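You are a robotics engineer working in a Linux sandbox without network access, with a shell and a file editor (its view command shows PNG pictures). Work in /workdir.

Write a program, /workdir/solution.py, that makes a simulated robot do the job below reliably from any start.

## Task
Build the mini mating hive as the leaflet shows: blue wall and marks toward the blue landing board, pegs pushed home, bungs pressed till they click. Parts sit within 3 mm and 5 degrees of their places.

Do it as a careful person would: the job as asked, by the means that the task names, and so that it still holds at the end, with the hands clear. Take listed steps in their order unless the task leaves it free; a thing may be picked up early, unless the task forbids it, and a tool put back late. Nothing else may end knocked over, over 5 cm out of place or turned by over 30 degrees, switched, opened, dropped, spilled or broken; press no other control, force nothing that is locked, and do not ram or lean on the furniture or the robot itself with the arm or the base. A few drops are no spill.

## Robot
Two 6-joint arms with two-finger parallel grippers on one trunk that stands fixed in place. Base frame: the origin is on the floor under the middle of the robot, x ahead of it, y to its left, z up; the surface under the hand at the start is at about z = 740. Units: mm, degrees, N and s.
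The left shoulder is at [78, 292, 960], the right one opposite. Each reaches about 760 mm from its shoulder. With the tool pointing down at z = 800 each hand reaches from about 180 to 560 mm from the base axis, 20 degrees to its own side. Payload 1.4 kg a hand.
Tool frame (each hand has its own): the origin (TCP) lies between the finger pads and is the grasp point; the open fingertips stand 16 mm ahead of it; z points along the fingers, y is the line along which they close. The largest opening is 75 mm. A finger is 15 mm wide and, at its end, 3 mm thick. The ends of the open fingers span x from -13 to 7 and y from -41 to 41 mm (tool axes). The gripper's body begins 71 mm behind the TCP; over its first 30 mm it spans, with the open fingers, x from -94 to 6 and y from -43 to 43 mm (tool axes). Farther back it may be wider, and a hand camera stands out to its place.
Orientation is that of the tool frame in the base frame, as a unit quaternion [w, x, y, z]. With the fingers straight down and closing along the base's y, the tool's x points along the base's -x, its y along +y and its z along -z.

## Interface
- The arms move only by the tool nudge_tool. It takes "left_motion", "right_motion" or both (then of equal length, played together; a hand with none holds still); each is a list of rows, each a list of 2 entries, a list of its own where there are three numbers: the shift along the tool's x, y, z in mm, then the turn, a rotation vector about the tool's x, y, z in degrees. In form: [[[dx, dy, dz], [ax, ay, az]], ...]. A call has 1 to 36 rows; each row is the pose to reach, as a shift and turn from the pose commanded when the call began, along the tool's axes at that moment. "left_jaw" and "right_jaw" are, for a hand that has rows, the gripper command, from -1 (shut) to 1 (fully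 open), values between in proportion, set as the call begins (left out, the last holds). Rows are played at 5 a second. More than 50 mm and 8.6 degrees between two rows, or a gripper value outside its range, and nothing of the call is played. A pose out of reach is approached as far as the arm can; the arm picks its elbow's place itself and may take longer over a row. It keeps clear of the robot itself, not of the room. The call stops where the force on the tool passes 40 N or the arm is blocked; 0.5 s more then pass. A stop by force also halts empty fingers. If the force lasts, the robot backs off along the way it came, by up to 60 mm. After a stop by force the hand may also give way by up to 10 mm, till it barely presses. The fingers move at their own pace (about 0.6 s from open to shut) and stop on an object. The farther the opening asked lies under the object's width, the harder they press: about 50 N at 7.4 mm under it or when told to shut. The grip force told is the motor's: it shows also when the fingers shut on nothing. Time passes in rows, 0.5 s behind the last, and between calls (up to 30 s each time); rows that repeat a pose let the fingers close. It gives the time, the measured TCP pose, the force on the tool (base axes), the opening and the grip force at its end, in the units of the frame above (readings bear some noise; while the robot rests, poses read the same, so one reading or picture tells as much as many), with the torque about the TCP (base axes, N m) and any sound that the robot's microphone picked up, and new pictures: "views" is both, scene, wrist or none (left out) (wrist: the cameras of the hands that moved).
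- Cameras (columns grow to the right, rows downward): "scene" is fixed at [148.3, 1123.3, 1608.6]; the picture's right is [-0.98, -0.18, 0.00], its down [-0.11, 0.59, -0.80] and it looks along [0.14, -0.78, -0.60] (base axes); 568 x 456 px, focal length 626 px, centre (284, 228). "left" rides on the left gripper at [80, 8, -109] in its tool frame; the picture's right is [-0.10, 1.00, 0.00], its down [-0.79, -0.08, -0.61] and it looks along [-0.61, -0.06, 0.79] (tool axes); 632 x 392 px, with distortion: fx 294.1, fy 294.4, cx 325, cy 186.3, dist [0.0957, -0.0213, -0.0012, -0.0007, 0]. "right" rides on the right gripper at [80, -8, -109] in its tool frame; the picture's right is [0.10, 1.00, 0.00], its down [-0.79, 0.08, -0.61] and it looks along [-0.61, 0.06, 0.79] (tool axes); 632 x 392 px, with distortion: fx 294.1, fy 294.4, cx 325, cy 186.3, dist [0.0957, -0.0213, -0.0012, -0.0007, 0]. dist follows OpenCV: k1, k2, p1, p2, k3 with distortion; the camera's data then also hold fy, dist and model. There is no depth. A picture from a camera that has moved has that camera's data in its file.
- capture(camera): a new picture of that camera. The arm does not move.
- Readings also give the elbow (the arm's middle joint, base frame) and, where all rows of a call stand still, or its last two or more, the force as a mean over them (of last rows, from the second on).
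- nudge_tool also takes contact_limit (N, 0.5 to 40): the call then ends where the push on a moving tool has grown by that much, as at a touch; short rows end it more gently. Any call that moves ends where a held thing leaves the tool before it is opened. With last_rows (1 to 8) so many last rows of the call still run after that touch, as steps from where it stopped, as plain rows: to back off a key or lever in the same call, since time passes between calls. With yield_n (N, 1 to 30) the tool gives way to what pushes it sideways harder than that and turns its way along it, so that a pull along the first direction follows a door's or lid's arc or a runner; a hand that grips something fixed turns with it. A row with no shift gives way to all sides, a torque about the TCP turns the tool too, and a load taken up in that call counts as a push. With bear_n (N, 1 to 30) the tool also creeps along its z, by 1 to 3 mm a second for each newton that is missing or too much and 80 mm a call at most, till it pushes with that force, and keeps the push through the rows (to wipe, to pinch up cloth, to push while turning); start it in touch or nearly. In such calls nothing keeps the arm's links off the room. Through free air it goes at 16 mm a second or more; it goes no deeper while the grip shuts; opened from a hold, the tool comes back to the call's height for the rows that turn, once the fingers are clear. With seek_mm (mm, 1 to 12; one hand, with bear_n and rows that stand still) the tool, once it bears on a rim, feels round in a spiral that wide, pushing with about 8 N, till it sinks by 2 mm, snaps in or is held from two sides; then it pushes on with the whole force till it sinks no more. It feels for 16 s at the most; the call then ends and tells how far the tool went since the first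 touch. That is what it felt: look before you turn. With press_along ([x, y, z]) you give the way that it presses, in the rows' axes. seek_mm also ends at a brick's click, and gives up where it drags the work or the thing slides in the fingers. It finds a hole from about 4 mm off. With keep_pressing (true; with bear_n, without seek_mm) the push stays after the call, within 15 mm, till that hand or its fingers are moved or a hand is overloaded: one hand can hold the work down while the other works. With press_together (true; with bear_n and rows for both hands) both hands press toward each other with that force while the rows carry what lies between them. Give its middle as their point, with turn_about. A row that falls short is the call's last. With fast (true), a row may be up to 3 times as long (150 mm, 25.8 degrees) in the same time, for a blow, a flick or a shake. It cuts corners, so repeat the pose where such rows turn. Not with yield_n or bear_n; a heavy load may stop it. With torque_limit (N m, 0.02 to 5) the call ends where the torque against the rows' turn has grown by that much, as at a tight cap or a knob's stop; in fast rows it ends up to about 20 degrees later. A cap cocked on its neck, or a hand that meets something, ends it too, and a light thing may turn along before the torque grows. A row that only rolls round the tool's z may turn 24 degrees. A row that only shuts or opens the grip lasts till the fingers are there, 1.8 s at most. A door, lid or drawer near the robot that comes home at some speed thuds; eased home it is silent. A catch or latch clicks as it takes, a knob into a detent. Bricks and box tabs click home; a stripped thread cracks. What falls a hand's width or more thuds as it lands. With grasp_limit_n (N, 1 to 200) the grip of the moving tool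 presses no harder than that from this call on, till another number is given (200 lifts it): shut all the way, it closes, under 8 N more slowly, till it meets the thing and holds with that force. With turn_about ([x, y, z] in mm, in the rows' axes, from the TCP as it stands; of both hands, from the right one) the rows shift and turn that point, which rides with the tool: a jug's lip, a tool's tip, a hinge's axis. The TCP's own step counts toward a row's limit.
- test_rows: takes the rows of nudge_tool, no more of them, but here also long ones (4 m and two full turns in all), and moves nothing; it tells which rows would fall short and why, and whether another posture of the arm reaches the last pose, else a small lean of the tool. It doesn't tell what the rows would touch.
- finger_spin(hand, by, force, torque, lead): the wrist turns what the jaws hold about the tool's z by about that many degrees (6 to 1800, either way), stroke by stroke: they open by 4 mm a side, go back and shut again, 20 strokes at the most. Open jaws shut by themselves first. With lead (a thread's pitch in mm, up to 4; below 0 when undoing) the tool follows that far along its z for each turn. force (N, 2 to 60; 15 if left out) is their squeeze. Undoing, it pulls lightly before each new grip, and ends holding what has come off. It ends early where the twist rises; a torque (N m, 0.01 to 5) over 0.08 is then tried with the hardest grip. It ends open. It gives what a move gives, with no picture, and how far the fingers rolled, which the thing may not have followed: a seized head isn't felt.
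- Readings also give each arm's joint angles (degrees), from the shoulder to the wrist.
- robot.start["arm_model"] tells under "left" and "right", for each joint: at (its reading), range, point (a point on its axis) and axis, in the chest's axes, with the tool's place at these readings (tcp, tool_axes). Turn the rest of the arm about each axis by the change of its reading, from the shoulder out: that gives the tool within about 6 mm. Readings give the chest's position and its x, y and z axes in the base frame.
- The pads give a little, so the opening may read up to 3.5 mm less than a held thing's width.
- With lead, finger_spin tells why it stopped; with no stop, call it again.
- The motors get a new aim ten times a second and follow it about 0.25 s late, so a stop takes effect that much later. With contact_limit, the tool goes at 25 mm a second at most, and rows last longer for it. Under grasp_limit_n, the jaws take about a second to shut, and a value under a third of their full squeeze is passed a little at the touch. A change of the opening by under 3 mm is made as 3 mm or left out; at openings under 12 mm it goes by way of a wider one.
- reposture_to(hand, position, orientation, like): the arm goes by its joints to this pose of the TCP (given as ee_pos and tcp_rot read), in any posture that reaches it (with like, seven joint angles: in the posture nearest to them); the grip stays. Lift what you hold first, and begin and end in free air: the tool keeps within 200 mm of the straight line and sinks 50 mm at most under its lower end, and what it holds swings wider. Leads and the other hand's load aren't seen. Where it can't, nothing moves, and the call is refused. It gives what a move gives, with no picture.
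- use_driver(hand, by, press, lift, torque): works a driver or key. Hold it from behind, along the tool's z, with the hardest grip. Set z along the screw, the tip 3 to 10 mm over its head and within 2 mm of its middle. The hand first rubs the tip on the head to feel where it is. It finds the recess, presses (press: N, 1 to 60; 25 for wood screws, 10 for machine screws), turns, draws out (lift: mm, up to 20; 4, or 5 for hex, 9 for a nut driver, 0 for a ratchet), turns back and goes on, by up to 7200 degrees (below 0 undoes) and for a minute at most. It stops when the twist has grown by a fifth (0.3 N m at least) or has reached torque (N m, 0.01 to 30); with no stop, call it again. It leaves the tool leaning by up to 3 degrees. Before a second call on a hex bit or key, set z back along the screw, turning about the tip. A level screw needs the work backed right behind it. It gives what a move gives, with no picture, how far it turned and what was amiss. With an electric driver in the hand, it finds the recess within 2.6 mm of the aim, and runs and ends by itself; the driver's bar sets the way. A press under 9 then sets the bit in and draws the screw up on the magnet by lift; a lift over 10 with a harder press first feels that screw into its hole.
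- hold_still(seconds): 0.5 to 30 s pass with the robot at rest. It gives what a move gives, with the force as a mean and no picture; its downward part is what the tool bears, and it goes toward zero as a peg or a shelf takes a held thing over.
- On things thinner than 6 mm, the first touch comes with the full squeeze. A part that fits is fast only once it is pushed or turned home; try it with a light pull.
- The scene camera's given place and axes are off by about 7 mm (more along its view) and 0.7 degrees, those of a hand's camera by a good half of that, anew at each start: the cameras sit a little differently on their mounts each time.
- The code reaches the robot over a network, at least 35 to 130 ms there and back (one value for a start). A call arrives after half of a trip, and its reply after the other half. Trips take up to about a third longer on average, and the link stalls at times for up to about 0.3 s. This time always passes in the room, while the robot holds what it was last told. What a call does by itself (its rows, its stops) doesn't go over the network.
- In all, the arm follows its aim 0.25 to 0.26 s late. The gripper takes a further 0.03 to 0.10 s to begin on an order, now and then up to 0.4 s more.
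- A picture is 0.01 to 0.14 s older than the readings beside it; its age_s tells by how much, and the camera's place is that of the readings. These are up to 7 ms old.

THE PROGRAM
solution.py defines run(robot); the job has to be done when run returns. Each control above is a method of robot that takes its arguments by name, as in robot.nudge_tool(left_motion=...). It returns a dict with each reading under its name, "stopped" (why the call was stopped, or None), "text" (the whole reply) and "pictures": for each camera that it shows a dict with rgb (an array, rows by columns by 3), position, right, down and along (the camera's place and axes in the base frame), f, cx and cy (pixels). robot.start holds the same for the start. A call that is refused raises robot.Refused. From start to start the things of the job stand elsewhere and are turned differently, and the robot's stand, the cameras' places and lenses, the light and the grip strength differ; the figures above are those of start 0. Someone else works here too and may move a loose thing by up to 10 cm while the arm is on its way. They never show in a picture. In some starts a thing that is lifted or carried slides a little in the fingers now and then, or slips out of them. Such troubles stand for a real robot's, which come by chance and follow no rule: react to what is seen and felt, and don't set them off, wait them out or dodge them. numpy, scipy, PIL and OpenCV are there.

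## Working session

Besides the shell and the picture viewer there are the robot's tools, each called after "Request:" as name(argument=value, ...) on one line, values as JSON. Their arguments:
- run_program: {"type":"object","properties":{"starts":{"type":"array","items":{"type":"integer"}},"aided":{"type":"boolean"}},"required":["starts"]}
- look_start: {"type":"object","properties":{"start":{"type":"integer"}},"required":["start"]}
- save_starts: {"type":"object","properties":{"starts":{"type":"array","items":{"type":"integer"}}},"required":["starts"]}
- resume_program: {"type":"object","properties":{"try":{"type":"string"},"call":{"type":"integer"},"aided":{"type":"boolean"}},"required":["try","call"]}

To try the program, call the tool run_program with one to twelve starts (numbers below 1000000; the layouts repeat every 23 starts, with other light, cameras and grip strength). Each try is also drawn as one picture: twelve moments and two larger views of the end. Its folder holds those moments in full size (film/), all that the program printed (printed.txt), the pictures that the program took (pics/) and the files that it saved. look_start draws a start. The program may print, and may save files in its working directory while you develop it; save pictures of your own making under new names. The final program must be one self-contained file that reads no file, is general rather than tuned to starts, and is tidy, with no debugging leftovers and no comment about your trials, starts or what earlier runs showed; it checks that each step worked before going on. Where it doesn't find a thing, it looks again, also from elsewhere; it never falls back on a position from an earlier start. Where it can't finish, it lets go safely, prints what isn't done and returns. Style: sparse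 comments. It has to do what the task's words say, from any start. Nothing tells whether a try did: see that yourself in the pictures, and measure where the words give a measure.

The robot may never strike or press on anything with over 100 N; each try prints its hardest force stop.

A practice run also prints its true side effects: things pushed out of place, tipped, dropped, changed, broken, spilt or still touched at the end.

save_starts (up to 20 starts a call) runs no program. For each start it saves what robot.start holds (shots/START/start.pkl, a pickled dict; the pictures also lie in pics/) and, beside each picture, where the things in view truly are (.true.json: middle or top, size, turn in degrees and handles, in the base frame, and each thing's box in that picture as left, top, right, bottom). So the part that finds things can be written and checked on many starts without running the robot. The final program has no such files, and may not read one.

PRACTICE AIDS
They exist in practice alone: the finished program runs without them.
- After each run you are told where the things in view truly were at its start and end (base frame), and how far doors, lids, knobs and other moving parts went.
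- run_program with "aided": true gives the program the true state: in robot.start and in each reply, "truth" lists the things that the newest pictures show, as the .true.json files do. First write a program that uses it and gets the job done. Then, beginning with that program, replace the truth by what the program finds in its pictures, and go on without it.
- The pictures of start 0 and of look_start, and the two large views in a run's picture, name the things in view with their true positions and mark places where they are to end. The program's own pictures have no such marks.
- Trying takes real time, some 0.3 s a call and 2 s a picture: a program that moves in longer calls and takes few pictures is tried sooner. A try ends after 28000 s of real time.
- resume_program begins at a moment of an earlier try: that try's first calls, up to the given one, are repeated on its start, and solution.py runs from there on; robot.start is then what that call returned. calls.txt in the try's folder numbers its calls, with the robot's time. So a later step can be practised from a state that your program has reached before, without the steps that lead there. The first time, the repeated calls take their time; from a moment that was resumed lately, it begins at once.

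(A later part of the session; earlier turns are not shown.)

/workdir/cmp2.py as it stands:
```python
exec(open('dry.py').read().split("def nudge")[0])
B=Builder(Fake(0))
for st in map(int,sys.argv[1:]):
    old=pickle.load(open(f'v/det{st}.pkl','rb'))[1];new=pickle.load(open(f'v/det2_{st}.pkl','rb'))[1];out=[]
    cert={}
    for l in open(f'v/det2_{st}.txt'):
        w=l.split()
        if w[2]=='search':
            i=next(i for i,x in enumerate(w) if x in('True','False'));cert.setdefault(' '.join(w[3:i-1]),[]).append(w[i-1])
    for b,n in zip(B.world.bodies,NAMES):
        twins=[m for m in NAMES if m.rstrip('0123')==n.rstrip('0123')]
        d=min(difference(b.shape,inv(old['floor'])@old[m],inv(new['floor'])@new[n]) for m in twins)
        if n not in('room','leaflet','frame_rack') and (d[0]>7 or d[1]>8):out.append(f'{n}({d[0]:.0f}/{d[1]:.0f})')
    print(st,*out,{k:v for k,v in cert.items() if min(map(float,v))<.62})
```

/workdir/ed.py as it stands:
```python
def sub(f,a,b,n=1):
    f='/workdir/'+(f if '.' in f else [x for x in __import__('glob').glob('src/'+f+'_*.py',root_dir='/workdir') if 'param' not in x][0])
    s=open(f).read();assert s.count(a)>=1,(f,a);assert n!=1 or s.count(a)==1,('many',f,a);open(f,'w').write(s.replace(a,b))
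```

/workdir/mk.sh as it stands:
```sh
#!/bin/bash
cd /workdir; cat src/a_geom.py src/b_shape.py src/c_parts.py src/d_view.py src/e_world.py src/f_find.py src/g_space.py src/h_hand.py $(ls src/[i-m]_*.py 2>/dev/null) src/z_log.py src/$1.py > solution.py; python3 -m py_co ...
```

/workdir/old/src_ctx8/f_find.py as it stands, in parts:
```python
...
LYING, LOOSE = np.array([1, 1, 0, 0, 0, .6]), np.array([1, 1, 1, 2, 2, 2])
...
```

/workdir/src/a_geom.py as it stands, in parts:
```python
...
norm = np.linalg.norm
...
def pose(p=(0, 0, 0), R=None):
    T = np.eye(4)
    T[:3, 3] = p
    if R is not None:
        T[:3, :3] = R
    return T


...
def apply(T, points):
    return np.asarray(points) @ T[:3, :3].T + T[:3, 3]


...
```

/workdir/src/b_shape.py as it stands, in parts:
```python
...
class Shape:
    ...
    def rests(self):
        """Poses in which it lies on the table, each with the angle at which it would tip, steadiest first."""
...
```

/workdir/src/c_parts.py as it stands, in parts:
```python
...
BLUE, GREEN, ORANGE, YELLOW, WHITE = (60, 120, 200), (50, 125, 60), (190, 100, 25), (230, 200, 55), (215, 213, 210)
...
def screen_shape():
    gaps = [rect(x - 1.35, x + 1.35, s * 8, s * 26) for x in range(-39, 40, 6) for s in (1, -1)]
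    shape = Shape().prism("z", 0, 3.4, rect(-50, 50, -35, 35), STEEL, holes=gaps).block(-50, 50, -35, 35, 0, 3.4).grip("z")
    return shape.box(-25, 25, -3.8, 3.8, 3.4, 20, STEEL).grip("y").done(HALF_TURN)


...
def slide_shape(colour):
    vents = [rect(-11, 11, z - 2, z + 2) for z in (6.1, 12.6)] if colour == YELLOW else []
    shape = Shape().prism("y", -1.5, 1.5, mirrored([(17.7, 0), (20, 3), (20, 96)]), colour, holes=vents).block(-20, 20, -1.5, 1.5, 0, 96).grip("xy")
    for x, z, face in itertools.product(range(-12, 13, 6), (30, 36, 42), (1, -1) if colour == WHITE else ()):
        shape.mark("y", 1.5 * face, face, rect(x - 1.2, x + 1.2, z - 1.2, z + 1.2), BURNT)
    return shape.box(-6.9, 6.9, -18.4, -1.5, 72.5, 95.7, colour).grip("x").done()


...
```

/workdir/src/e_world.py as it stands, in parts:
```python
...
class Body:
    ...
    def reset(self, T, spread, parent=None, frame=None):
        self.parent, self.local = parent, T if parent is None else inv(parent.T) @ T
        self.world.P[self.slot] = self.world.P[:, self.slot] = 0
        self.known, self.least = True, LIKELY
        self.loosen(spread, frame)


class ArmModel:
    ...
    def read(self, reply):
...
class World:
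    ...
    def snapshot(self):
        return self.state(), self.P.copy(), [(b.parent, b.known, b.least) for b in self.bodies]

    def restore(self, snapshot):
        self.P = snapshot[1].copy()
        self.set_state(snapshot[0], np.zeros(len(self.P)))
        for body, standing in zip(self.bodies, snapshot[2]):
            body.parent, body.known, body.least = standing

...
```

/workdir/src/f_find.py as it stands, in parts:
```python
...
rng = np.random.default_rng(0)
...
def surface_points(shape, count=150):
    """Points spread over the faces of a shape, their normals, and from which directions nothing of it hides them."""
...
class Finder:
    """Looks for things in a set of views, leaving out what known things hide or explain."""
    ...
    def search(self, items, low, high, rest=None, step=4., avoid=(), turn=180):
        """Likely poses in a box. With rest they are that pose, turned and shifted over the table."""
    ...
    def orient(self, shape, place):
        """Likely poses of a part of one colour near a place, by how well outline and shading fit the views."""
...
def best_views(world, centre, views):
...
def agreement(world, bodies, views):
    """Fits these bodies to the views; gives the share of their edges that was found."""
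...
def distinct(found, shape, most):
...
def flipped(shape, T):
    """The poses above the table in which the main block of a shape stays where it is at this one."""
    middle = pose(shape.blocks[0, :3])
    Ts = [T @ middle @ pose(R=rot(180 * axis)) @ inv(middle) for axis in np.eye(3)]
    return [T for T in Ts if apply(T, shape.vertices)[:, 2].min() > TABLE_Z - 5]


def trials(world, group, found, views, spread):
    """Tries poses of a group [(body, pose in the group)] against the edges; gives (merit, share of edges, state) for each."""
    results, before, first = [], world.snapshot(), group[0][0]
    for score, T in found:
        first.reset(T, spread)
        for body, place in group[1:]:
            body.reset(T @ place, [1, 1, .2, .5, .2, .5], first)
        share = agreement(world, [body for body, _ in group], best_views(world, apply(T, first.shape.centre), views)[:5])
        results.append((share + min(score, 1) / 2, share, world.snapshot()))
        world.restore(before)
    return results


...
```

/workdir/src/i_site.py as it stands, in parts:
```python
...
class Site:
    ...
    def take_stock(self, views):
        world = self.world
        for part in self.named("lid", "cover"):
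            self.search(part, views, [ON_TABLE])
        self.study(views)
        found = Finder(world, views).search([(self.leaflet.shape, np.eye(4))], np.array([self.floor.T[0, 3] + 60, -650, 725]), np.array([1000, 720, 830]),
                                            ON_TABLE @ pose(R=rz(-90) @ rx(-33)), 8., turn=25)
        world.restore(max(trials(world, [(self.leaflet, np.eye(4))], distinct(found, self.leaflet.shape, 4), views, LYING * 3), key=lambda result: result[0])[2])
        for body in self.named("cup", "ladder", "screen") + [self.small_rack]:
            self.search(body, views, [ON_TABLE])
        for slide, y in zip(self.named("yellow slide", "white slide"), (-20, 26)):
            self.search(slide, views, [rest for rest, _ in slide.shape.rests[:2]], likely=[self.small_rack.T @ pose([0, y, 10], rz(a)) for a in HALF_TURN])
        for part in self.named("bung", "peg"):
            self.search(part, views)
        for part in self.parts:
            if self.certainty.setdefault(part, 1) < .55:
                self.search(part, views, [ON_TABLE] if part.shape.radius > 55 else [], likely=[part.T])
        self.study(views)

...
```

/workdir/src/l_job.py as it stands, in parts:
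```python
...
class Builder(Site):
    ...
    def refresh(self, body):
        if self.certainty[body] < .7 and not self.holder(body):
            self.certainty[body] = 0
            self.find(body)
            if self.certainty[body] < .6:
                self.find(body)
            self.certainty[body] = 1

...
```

View /workdir/v/a.png

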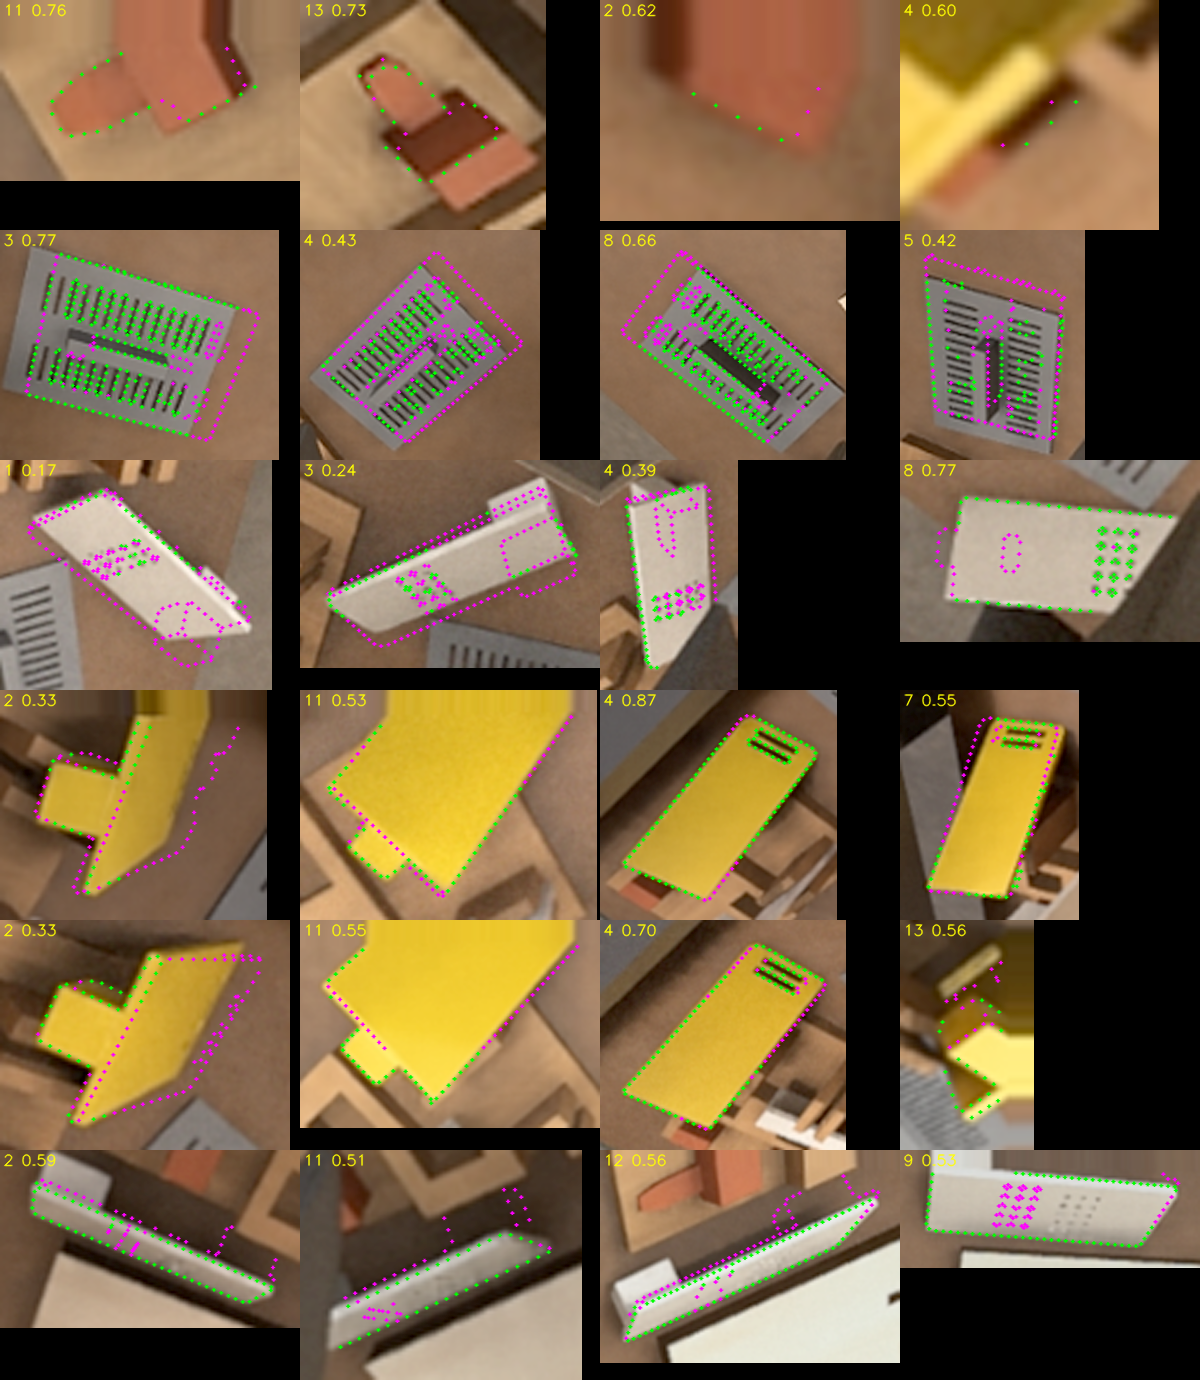

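```bash
cd /workdir && python - <<'E'
from ed import sub
sub('c','for x in range(-39, 40, 6) for s in (1, -1)]','for x in (-39, 39) for s in (1, -1)]')
s=open('src/f_find.py').read()
i=s.index('def trials(world')
s=s[:i]+'''Trial = collections.namedtuple("Trial", "merit share pose state")


def trials(world, group, found, views, spread, shuffled=False):
    """Tries poses of a group [(body, pose in the group)] against the edges in the best views."""
    results, before, first = [], world.snapshot(), group[0][0]
    for score, T in found:
        first.reset(T, spread)
        for body, place in group[1:]:
            body.reset(T @ place, [1, 1, .2, .5, .2, .5], first)
        best = best_views(world, apply(T, first.shape.centre), views)[:5]
        share = agreement(world, [body for body, _ in group], rng.permutation(best) if shuffled else best)
        results.append(Trial(share + min(score, 1) / 2, share, first.T, world.snapshot()))
        world.restore(before)
    return results


def winner(results):
    return max(results, key=lambda trial: trial.merit)


def locate(world, body, views, low, high, rests=(), contents=(), likely=()):
    """Finds a part: at the likely poses, else resting in one of these ways, else in any pose. Gives the share of its edges found."""
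    group, shape, tried = [(body, np.eye(4)), *contents], body.shape, []
    items, small = [(b.shape, T) for b, T in group], shape.radius < 60 and len(rests) != 1
    best = winner([Trial(0, 0, None, world.snapshot())] + trials(world, group, [(.5, T) for T in likely], views, LOOSE * 1.2 if body.loose else LYING * 3))
    finder = Finder(world, views, [b for b, _ in group])
    rounds = list(rests) * (1 if len(rests) > 1 else 2 if body.loose else 4) + [None] * 4 * body.loose
    for k, rest in enumerate(rounds):
        if best.share > max(.8 - .05 * k, .6):
            break
        found = finder.search(items, low, high, rest, avoid=tried)
        place = apply(found[0][1], shape.weight_centre)
        if rest is None and shape.radius < 60:
            found = finder.orient(shape, apply(found[0][1], surface_points(shape)[0].mean(0)))
        found = distinct(found, shape, 7 if small else 3)
        if len(shape.turns) == 1 and found:
            found += [(found[0][0], T) for T in flipped(shape, found[0][1])]
        outcome = trials(world, group, found, views, LOOSE * 1.5 if rest is None or len(rests) > 1 else LYING * 4)
        if max((trial.share for trial in outcome), default=0) < (.4 if rest is None else .25):
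            tried.append((place, shape.radius))
        best = winner([best] + outcome)
    for _ in range(3):
        if small and .2 < best.share < .9:
            variants = [(2 * (best.merit - best.share), T) for T in [best.pose] * 2 + flipped(shape, best.pose)]
            best = winner([best] + trials(world, group, variants, views, LOOSE * 2, True))
    world.restore(best.state)
    return best.share
'''
open('src/f_find.py','w').write(s)
sub('i','''        world.restore(max(trials(world, [(self.leaflet, np.eye(4))], distinct(found, self.leaflet.shape, 4), views, LYING * 3), key=lambda result: result[0])[2])''',
'''        world.restore(winner(trials(world, [(self.leaflet, np.eye(4))], distinct(found, self.leaflet.shape, 4), views, LYING * 3)).state)''')
sub('i','slide.shape.rests[:2]]','slide.shape.rests[:4]]')
sub('l','if self.certainty[body] < .7 and not','if self.certainty[body] < (.78 if body in self.small_parts else .68) and not')
E
python - <<'E'
exec(open('/workdir/dev3.py').read())
for f in (cup_shape,ladder_shape,screen_shape,peg_shape,bung_shape,frame_shape,lambda:slide_shape(WHITE)):print(f().radius)
E
(python det2.py 9 10 11 21 18 > v/det2a.txt 2>&1 &) ; python det2.py 14 15 16 22 8 > v/det2b.txt 2>&1; sleep 25; cut -c1-6 v/det2[ab].txt | xargs; python cmp2.py 9 10 11 21 18 14 15 16 22 8; grep -h "slide\|screen" v/det2_{9,10,11,21,15,22}.txt | grep search
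```

```text
66.13282089855234
63.09889064001047
61.84658438426491
24.434043873251927
21.161580753809485
75.96216163327634
52.94338957792559
9 68 w 10 99 11 53 21 39 18 55 14 54 15 86 16 47 22 95 8 49 s
9 {'yellow slide': ['0.14', '0.84']}
10 {'small rack': ['0.58'], 'yellow slide': ['0.16', '0.89'], 'white slide': ['0.55', '0.89']}
11 {}
21 {}
18 {}
14 {}
15 white(1/8) {'white slide': ['0.28', '0.85']}
16 white(0/180) {}
22 yellow(6/9) {'small rack': ['0.6'], 'yellow slide': ['0.21', '0.87']}
8 bung0(1/10) {}
   0     0   search screen 0.94 False [226. 129. 740.] [  0.   0. -68.]
   0     0   search yellow slide 0.14 False [208.  16. 750.] [  0.   0. -89.]
   0     0   search white slide 0.78 False [562. 227. 741.] [ 76. -16. -18.]
   0     0   search yellow slide 0.84 False [263.  24. 752.] [57. 57. 77.]
   0     0   search screen 0.95 False [263. 118. 740.] [ -0.  -0. -98.]
   0     0   search yellow slide 0.16 False [227.   9. 750.] [  0.   0. 101.]
   0     0   search white slide 0.55 False [615. 235. 746.] [ 32.  22. 112.]
   0     0   search yellow slide 0.89 False [201.  58. 741.] [34.  4. 12.]
   0     0   search white slide 0.89 False [348.  -3. 769.] [ 83. -47. -77.]
   0     0   search screen 0.86 False [286. 133. 740.] [  0.   0. -82.]
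   0     0   search yellow slide 0.83 False [257.  28. 750.] [  0.  -1. -92.]
   0     0   search white slide 0.84 False [345. -27. 757.] [ 83.  41. -41.]
   0     0   search screen 0.93 False [291. 266. 740.] [  0.   0. 101.]
   0     0   search yellow slide 0.87 False [274. 168. 750.] [  1.  -1. -93.]
   0     0   search white slide 0.82 False [320. 166. 750.] [  1.  -1. -93.]
   0     0   search screen 0.91 False [340. 239. 740.] [  0.   0. -76.]
   0     0   search yellow slide 0.94 False [304. -61. 742.] [56. 65. 82.]
   0     0   search white slide 0.28 False [253. 215. 743.] [-42. 100. -97.]
   0     0   search white slide 0.85 False [327. 153. 757.] [ -4. -96. -62.]
   0     0   search screen 0.96 False [216. 152. 740.] [  0.   0. -89.]
   0     0   search yellow slide 0.21 False [195. -17. 804.] [ 14. 148.  98.]
   0     0   search white slide 0.83 False [256.  13. 750.] [  1.  -1. -90.]
   0     0   search yellow slide 0.87 False [191.  64. 741.] [34.  5. 16.]
```

```bash
cd /workdir && python - <<'E'
from ed import sub
sub('f','''    group, shape, tried = [(body, np.eye(4)), *contents], body.shape, []
    items, small = [(b.shape, T) for b, T in group], shape.radius < 60 and len(rests) != 1
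''','''    group, shape, tried = [(body, np.eye(4)), *contents], body.shape, collections.defaultdict(list)
    items, small = [(b.shape, T) for b, T in group], shape.radius < 60
''')
sub('f','rounds = list(rests) * (1 if len(rests) > 1 else 2 if body.loose else 4) + [None] * 4 * body.loose','rounds = [None] * small + list(rests) * (1 if len(rests) > 1 else 3) + [None] * 3 * body.loose')
sub('f','avoid=tried)','avoid=tried[id(rest)])')
sub('f','            tried.append((place','            tried[id(rest)].append((place')
sub('f','if rest is None and shape.radius < 60:','if rest is None and small:')
E
(python det2.py 0 1 2 3 4 5 6 7 8 9 10 > v/det2a.txt 2>&1 &) ; python det2.py 11 12 13 14 15 16 17 18 19 20 21 22 > v/det2b.txt 2>&1; sleep 5; cut -c1-6 v/det2[ab].txt | xargs; python cmp2.py $(seq 0 22)
```

```text
Traceb File t= File if File re File re File se File TypeEr Traceb File t= File if File re File re File se File TypeEr
0 {}
1 {}
2 {}
3 {}
4 {}
5 {}
6 {}
7 {'ladder': ['0.53', '0.54']}
8 bung0(1/10) {}
9 {'yellow slide': ['0.14', '0.84']}
10 {'small rack': ['0.58'], 'yellow slide': ['0.16', '0.89'], 'white slide': ['0.55', '0.89']}
11 {}
12 {}
13 {'ladder': ['0.58']}
14 {}
15 white(1/8) {'white slide': ['0.28', '0.85']}
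16 white(0/180) {}
17 white(440/145) {}
18 {}
19 {}
20 {}
21 {}
22 yellow(6/9) {'small rack': ['0.6'], 'yellow slide': ['0.21', '0.87']}
```

```bash
cd /workdir && python - <<'E'
from ed import sub
sub('b','self.radius = norm(self.vertices - self.centre, axis=1).max()','self.radius = float(norm(self.vertices - self.centre, axis=1).max())')
E
(python det2.py 0 1 2 3 4 5 6 7 8 9 10 > v/det2a.txt 2>&1 &) ; python det2.py 11 12 13 14 15 16 17 18 19 20 21 22 > v/det2b.txt 2>&1; sleep 5; cut -c1-6 v/det2[ab].txt | xargs; python cmp2.py $(seq 0 22)
```

```text
Still running in the background as job /tmp/bash_jobs.1000/2fd2d33465a1 (pid 8590).
```

```bash
cd /workdir && cat /tmp/bash_jobs.1000/2fd2d33465a1/stdout; (python dry.py 0 1 2 3 4 5 6 7 8 9 10 > v/drya.txt 2>&1 &) ; timeout 570 python dry.py 11 12 13 14 15 16 17 18 19 20 21 22 > v/dryb.txt 2>&1; cat v/drya.txt v/dryb.txt
```

```text
0 51 f 1 40 f 2 56 c 3 46 4 45 f 5 48 f 6 51 f 7 63 c 8 55 s 9 46 f 10 58 11 49 12 46 13 53 14 55 15 56 16 46 17 59 18 59 19 66 20 45 21 42 22 71
0 {}
1 {}
2 {}
3 {}
4 {}
5 {}
6 {}
7 {'ladder': ['0.54', '0.54']}
8 bung0(1/9) {}
9 {}
10 {'small rack': ['0.58']}
11 {}
12 {}
13 {}
14 {}
15 white(1/8) {}
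16 white(0/180) {}
17 white(440/145) {}
18 {}
19 cup(422/14) {'cup': ['0.19', '0.24']}
20 {}
21 {}
22 yellow(6/9) {'small rack': ['0.6']}
0 cpu26 t1001 pics260 ASIDE peg:L11>lay ASIDE bun:R9>lay scr:L1 lon:L1x2 blu:L1 gre:L2 par:L1 cup:R2 lad:R2 fra:R2x3 fra:R5/8 yel:L3 whi:L11>pass cov:L2 lid:L1 peg:L2 peg:R11>pass bun:L1 bun:R1
1 cpu25 t1075 pics275 ASIDE bun:L36>lay ASIDE bun:R36/-32>lay scr:L1 lon:L1x2 blu:L1 gre:L1 par:L1 cup:R8>pass lad:R3 fra:L6/-8 fra:R5 fra:R4 fra:R2 yel:L3 whi:R4 cov:L2 lid:L0 peg:L8/14 peg:R9>lay peg:L2 bun:L4 bun:R10>pass
2 cpu24 t1053 pics262 ASIDE peg:R26>lay ASIDE bun:R11>lay ASIDE whi:R36/-32>lay scr:L1 lon:L5/8 lon:L5/-8 blu:L1 gre:L9>pass par:L1 cup:R3 lad:R2 fra:L3 fra:R5 fra:R3 fra:R2 yel:L3 whi:R12>pass cov:L2 lid:L1 peg:L3 peg:R9>lay peg:L2 bun:L6 bun:R2
3 cpu28 t1067 pics280 ASIDE peg:R25>lay ASIDE bun:R25>lay ASIDE whi:R30/-8>lay ASIDE yel:R12>lay scr:L1 lon:L1x2 blu:L1 gre:L1 par:L1 cup:R4 lad:R2 fra:R3 fra:R2 fra:R1x2 yel:R4 whi:R11>pass cov:L2 lid:L0 peg:L2 peg:R2 bun:L1 bun:R10>pass
4 cpu29 t980 pics249 ASIDE bun:R25>lay scr:L1 lon:L5/8 lon:L4/-8 blu:L1 gre:L9/-14 par:L1 cup:R2 lad:R2 fra:R3 fra:R2x2 fra:R1 yel:L2 whi:R2 cov:L2 lid:L1 peg:L3 peg:R2 bun:L1 bun:R10>pass
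5 cpu27 t1027 pics264 ASIDE peg:R10>lay ASIDE bun:L8>lay scr:L2 lon:L6/8 lon:L1 blu:L1 gre:L9>pass par:L1 cup:R6/8 lad:R2 fra:R2x3 fra:R1 yel:R14/-8>pass whi:L9>pass cov:R2 lid:L1 peg:L2 peg:R1 bun:L2x2
6 cpu28 t1023 pics264 ASIDE bun:R9>lay scr:L1 lon:L1 lon:L5/8 blu:L1 gre:L1 par:L1 cup:R6/-8 lad:R2 fra:R3 fra:R2x3 yel:R8>pass whi:R2 cov:L2 lid:L0 peg:R13/-8>pass peg:L10>lay peg:R2 bun:L1 bun:L6
7 cpu22 t968 pics246 ASIDE bun:R9>lay scr:L1 lon:L7/14 lon:L9/20 blu:L1 gre:L7/-8 par:L6/8 cup:R10/20 lad:R2 fra:R3 fra:R2x2 fra:R3 yel:L4 whi:R3 cov:L2 lid:L2 peg:L2 peg:R11>lay peg:R2 bun:L2 bun:R2
8 cpu26 t1053 pics256 ASIDE bun:L37>lay ASIDE bun:R12>lay scr:L1 lon:L13/-8>pass lon:L6/14 blu:L1 gre:L2 par:L1 cup:R9>pass lad:R2 fra:R5 fra:R3x2 fra:R2 yel:L4 whi:R2 cov:L2 lid:L1 peg:L3 peg:R2 bun:R8>pass bun:R2
9 cpu33 t1087 pics271 ASIDE peg:L9>lay ASIDE bun:R8>lay ASIDE bun:R25>lay ASIDE whi:R33/-8>lay ASIDE yel:R12>lay scr:L1 lon:L1x2 blu:L1 gre:L1 par:L1 cup:R2 lad:R2 fra:R2x2 fra:R1x2 yel:R4 whi:R22/32>pass cov:L2 lid:L1 peg:L2x2 bun:R1 bun:R9>pass
10 cpu29 t1000 pics258 ASIDE bun:L8>lay ASIDE bun:L9>lay scr:L1 lon:L1x2 blu:L1 gre:L3 par:L1 cup:R3 lad:R2 fra:R2x2 fra:R1x2 yel:L5 whi:L9>pass cov:R2 lid:L1 peg:L2 peg:R2 bun:L2x2
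11 cpu24 t943 pics249 ASIDE bun:L8>lay scr:R1 lon:L6/-8 lon:L5/-8 blu:L1 gre:L6/-8 par:L1 cup:R3 lad:R2 fra:R2x3 fra:R5/8 yel:L3 whi:L9>pass cov:L2 lid:L1 peg:L4 peg:R2 bun:L2x2
12 cpu30 t1118 pics275 ASIDE whi:R27>lay ASIDE yel:R26>lay scr:L1 lon:L13/-8>pass lon:L7/14 blu:L1 gre:L5/-8 par:L1 cup:R3 lad:R12/32 fra:R9>pass fra:R6 fra:R6/8 fra:R7/8 yel:R8>pass whi:R13>lay whi:L5 cov:L2 lid:L1 peg:R13>pass peg:R7 bun:L2 bun:R2
13 cpu27 t998 pics259 ASIDE peg:R10>lay ASIDE peg:R11>lay ASIDE bun:R8>lay scr:L7/14 lon:L1x2 blu:L1 gre:L1 par:L1 cup:R3 lad:R2 fra:R2 fra:R1x3 yel:L3 whi:R3 cov:L2 lid:L1 peg:L2 peg:R2 bun:L1 bun:R0
14 cpu25 t1069 pics269 ASIDE bun:L8>lay scr:R1 lon:L1x2 blu:L1 gre:L1 par:L1 cup:R2 lad:R7/14 fra:L2 fra:L1 fra:R2x2 yel:L3 whi:L9>pass cov:L2 lid:L1 peg:R10>lay peg:L2 peg:R9>lay peg:L2 bun:L0 bun:L2
15 cpu251 t900 pics176 ASIDE whi:R37>None T(e is no place for the white )>Nonex11 **FAIL scr:L1 T(ree way for the left arm) scr:L1 T(ree way for the left arm) scr:L1 T(ree way for the left arm) scr:L1 T(ree way for the left arm) scr:L1 T(ree way for the left arm) scr:L1 T(ree way for the left arm) scr:L1 T(ree way for the left arm) T(se is out of reach)x4 **FAIL lon:L9/-20 lon:L8/26 blu:L1 gre:L5/-8 par:L6/14 cup:R4 lad:R3 fra:L6/-8 fra:R5 fra:R7/8 fra:R9/14 yel:R9>pass whi:L10 T(se is out of reach) whi:R11 T(se is out of reach) whi:R32/8 T(ree way for the right arm) whi:R32/8 T(ree way for the right arm) whi:R32/8 T(ree way for the right arm) whi:R32/8 T(ree way for the right arm) whi:R32/8 T(ree way for the right arm) whi:R32/8 T(ree way for the right arm) whi:R32/8 T(ree way for the right arm) whi:R32/8 T(ree way for the right arm) whi:R32/8 T(ree way for the right arm) whi:R32/8 **FAIL cov:R6 T(ree way for the right arm) cov:R6 T(ree way for the right arm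) cov:R6 T(ree way for the right arm) cov:R6 T(ree way for the right arm) cov:R6 T(ree way for the right arm) cov:R6 T(ree way for the right arm) cov:R6 T(ree way for the right arm) cov:R6 T(ree way for the right arm) cov:R6 T(ree way for the right arm) cov:R6 T(ree way for the right arm) cov:R6 T(ree way for the right arm) cov:R6 **FAIL lid:L1 T(ree way for the right arm)x11 **FAIL peg:L2 T(ree way for the right arm)x11 **FAIL peg:L10/14 T(se is out of reach) peg:R2 T(ree way for the right arm) peg:L10 T(se is out of reach) peg:L18/-8 T(se is out of reach) peg:L11 T(right arm cannot make way) peg:L12 T(right arm cannot make way) peg:L11 T(right arm cannot make way) peg:L11 T(right arm cannot make way) peg:L12 T(right arm cannot make way) peg:L11 T(right arm cannot make way) peg:L11 T(right arm cannot make way) peg:L11 **FAIL bun:L1 T(right arm cannot make way) bun:L1 T(right arm cannot make way) bun:L1 T(right arm cannot make way) bun:L1 T(right arm cannot make way) bun:L1 T(right arm cannot make way) bun:L1 T(right arm cannot make way) bun:L1 T(right arm cannot make way) bun:L1 T(right arm cannot make way) bun:L1 T(right arm cannot make way) bun:L1 T(right arm cannot make way) bun:L1 T(right arm cannot make way) bun:L1 **FAIL bun:L2 T(right arm cannot make way) bun:L2 T(right arm cannot make way) bun:L2 T(right arm cannot make way) bun:L2 T(right arm cannot make way) bun:L2 T(right arm cannot make way) bun:L2 T(right arm cannot make way) bun:L2 T(right arm cannot make way) bun:L2 T(right arm cannot make way) bun:L2 T(right arm cannot make way) bun:L2 T(right arm cannot make way) bun:L2 T(right arm cannot make way) bun:L2 **FAIL
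16 cpu25 t966 pics242 ASIDE peg:L10>lay ASIDE bun:R9>lay ASIDE whi:R13>lay scr:L1 lon:L6/-8x2 blu:L1 gre:L5/-8 par:L1 cup:R3 lad:R8/14 fra:L4 fra:R5 fra:R3x2 T(yellow slide cannot be grasp)x11 **FAIL whi:R2 cov:L2 lid:L1 peg:L2 peg:R2 bun:L1 bun:L2
17 cpu26 t1004 pics243 ASIDE bun:R37>lay ASIDE bun:R9>lay scr:L1 lon:R15/14>pass lon:L7/-14 blu:L1 gre:L12/8>pass par:L2 cup:R9/20 lad:R2 fra:R3 fra:R2x2 fra:R5/8 yel:L2 T(white slide cannot be graspe)x11 **FAIL cov:L2 lid:L1 peg:R9>pass peg:R2 bun:R2 bun:R1
18 cpu27 t1026 pics268 ASIDE peg:L10>lay ASIDE bun:R9>lay ASIDE yel:R15>lay scr:L5/8 lon:L1x2 blu:L1 gre:L1 par:L1 cup:R3 lad:R2 fra:R2x2 fra:R1 fra:R2 yel:R5 whi:R4 cov:L2 lid:L1 peg:L2 peg:L9>lay peg:L2 bun:L1 bun:R1
19 cpu30 t1173 pics283 ASIDE peg:L9>lay ASIDE bun:L9>lay ASIDE bun:L9>lay scr:L2 lon:L1 lon:L2 blu:L1 gre:L9>pass par:L1 cup:L7/8 lad:R3 fra:L2 fra:L1 fra:L2x2 yel:L27>layx2 yel:L20/-20>lay yel:L20/14>lay yel:L5 whi:R4 cov:L1 lid:L0 peg:L8/8 peg:L1 bun:L1 bun:L0
20 cpu33 t1032 pics258 ASIDE bun:L8>lay ASIDE bun:L8>lay scr:L2 lon:L1x2 blu:L1 gre:L1 par:L1 cup:R8/14 lad:R2 fra:L3 fra:L2 fra:R2x2 yel:L12/-20 whi:L14>pass cov:R2 lid:L1 peg:R10>lay peg:L1 peg:R2 bun:L0 bun:L1
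21 cpu37 t1143 pics275 ASIDE bun:L8>lay ASIDE bun:R26>lay scr:L1 lon:L1x2 blu:L1 gre:L9>pass T(ree way for the left arm)>pass par:L1 cup:R8>pass lad:R2 fra:L2 fra:L3x2 fra:R7/8 yel:L3 whi:L4 cov:L1 lid:L0 peg:L7/-14 peg:R9>lay peg:L2 bun:R10>pass bun:L1
```

```bash
cd /workdir && pkill -f dry.py; ./mk.sh t14 && free -m
```

```text
               total        used        free      shared  buff/cache   available
Mem:            3984         325        3358          13         533        3659
Swap:              0           0           0
```

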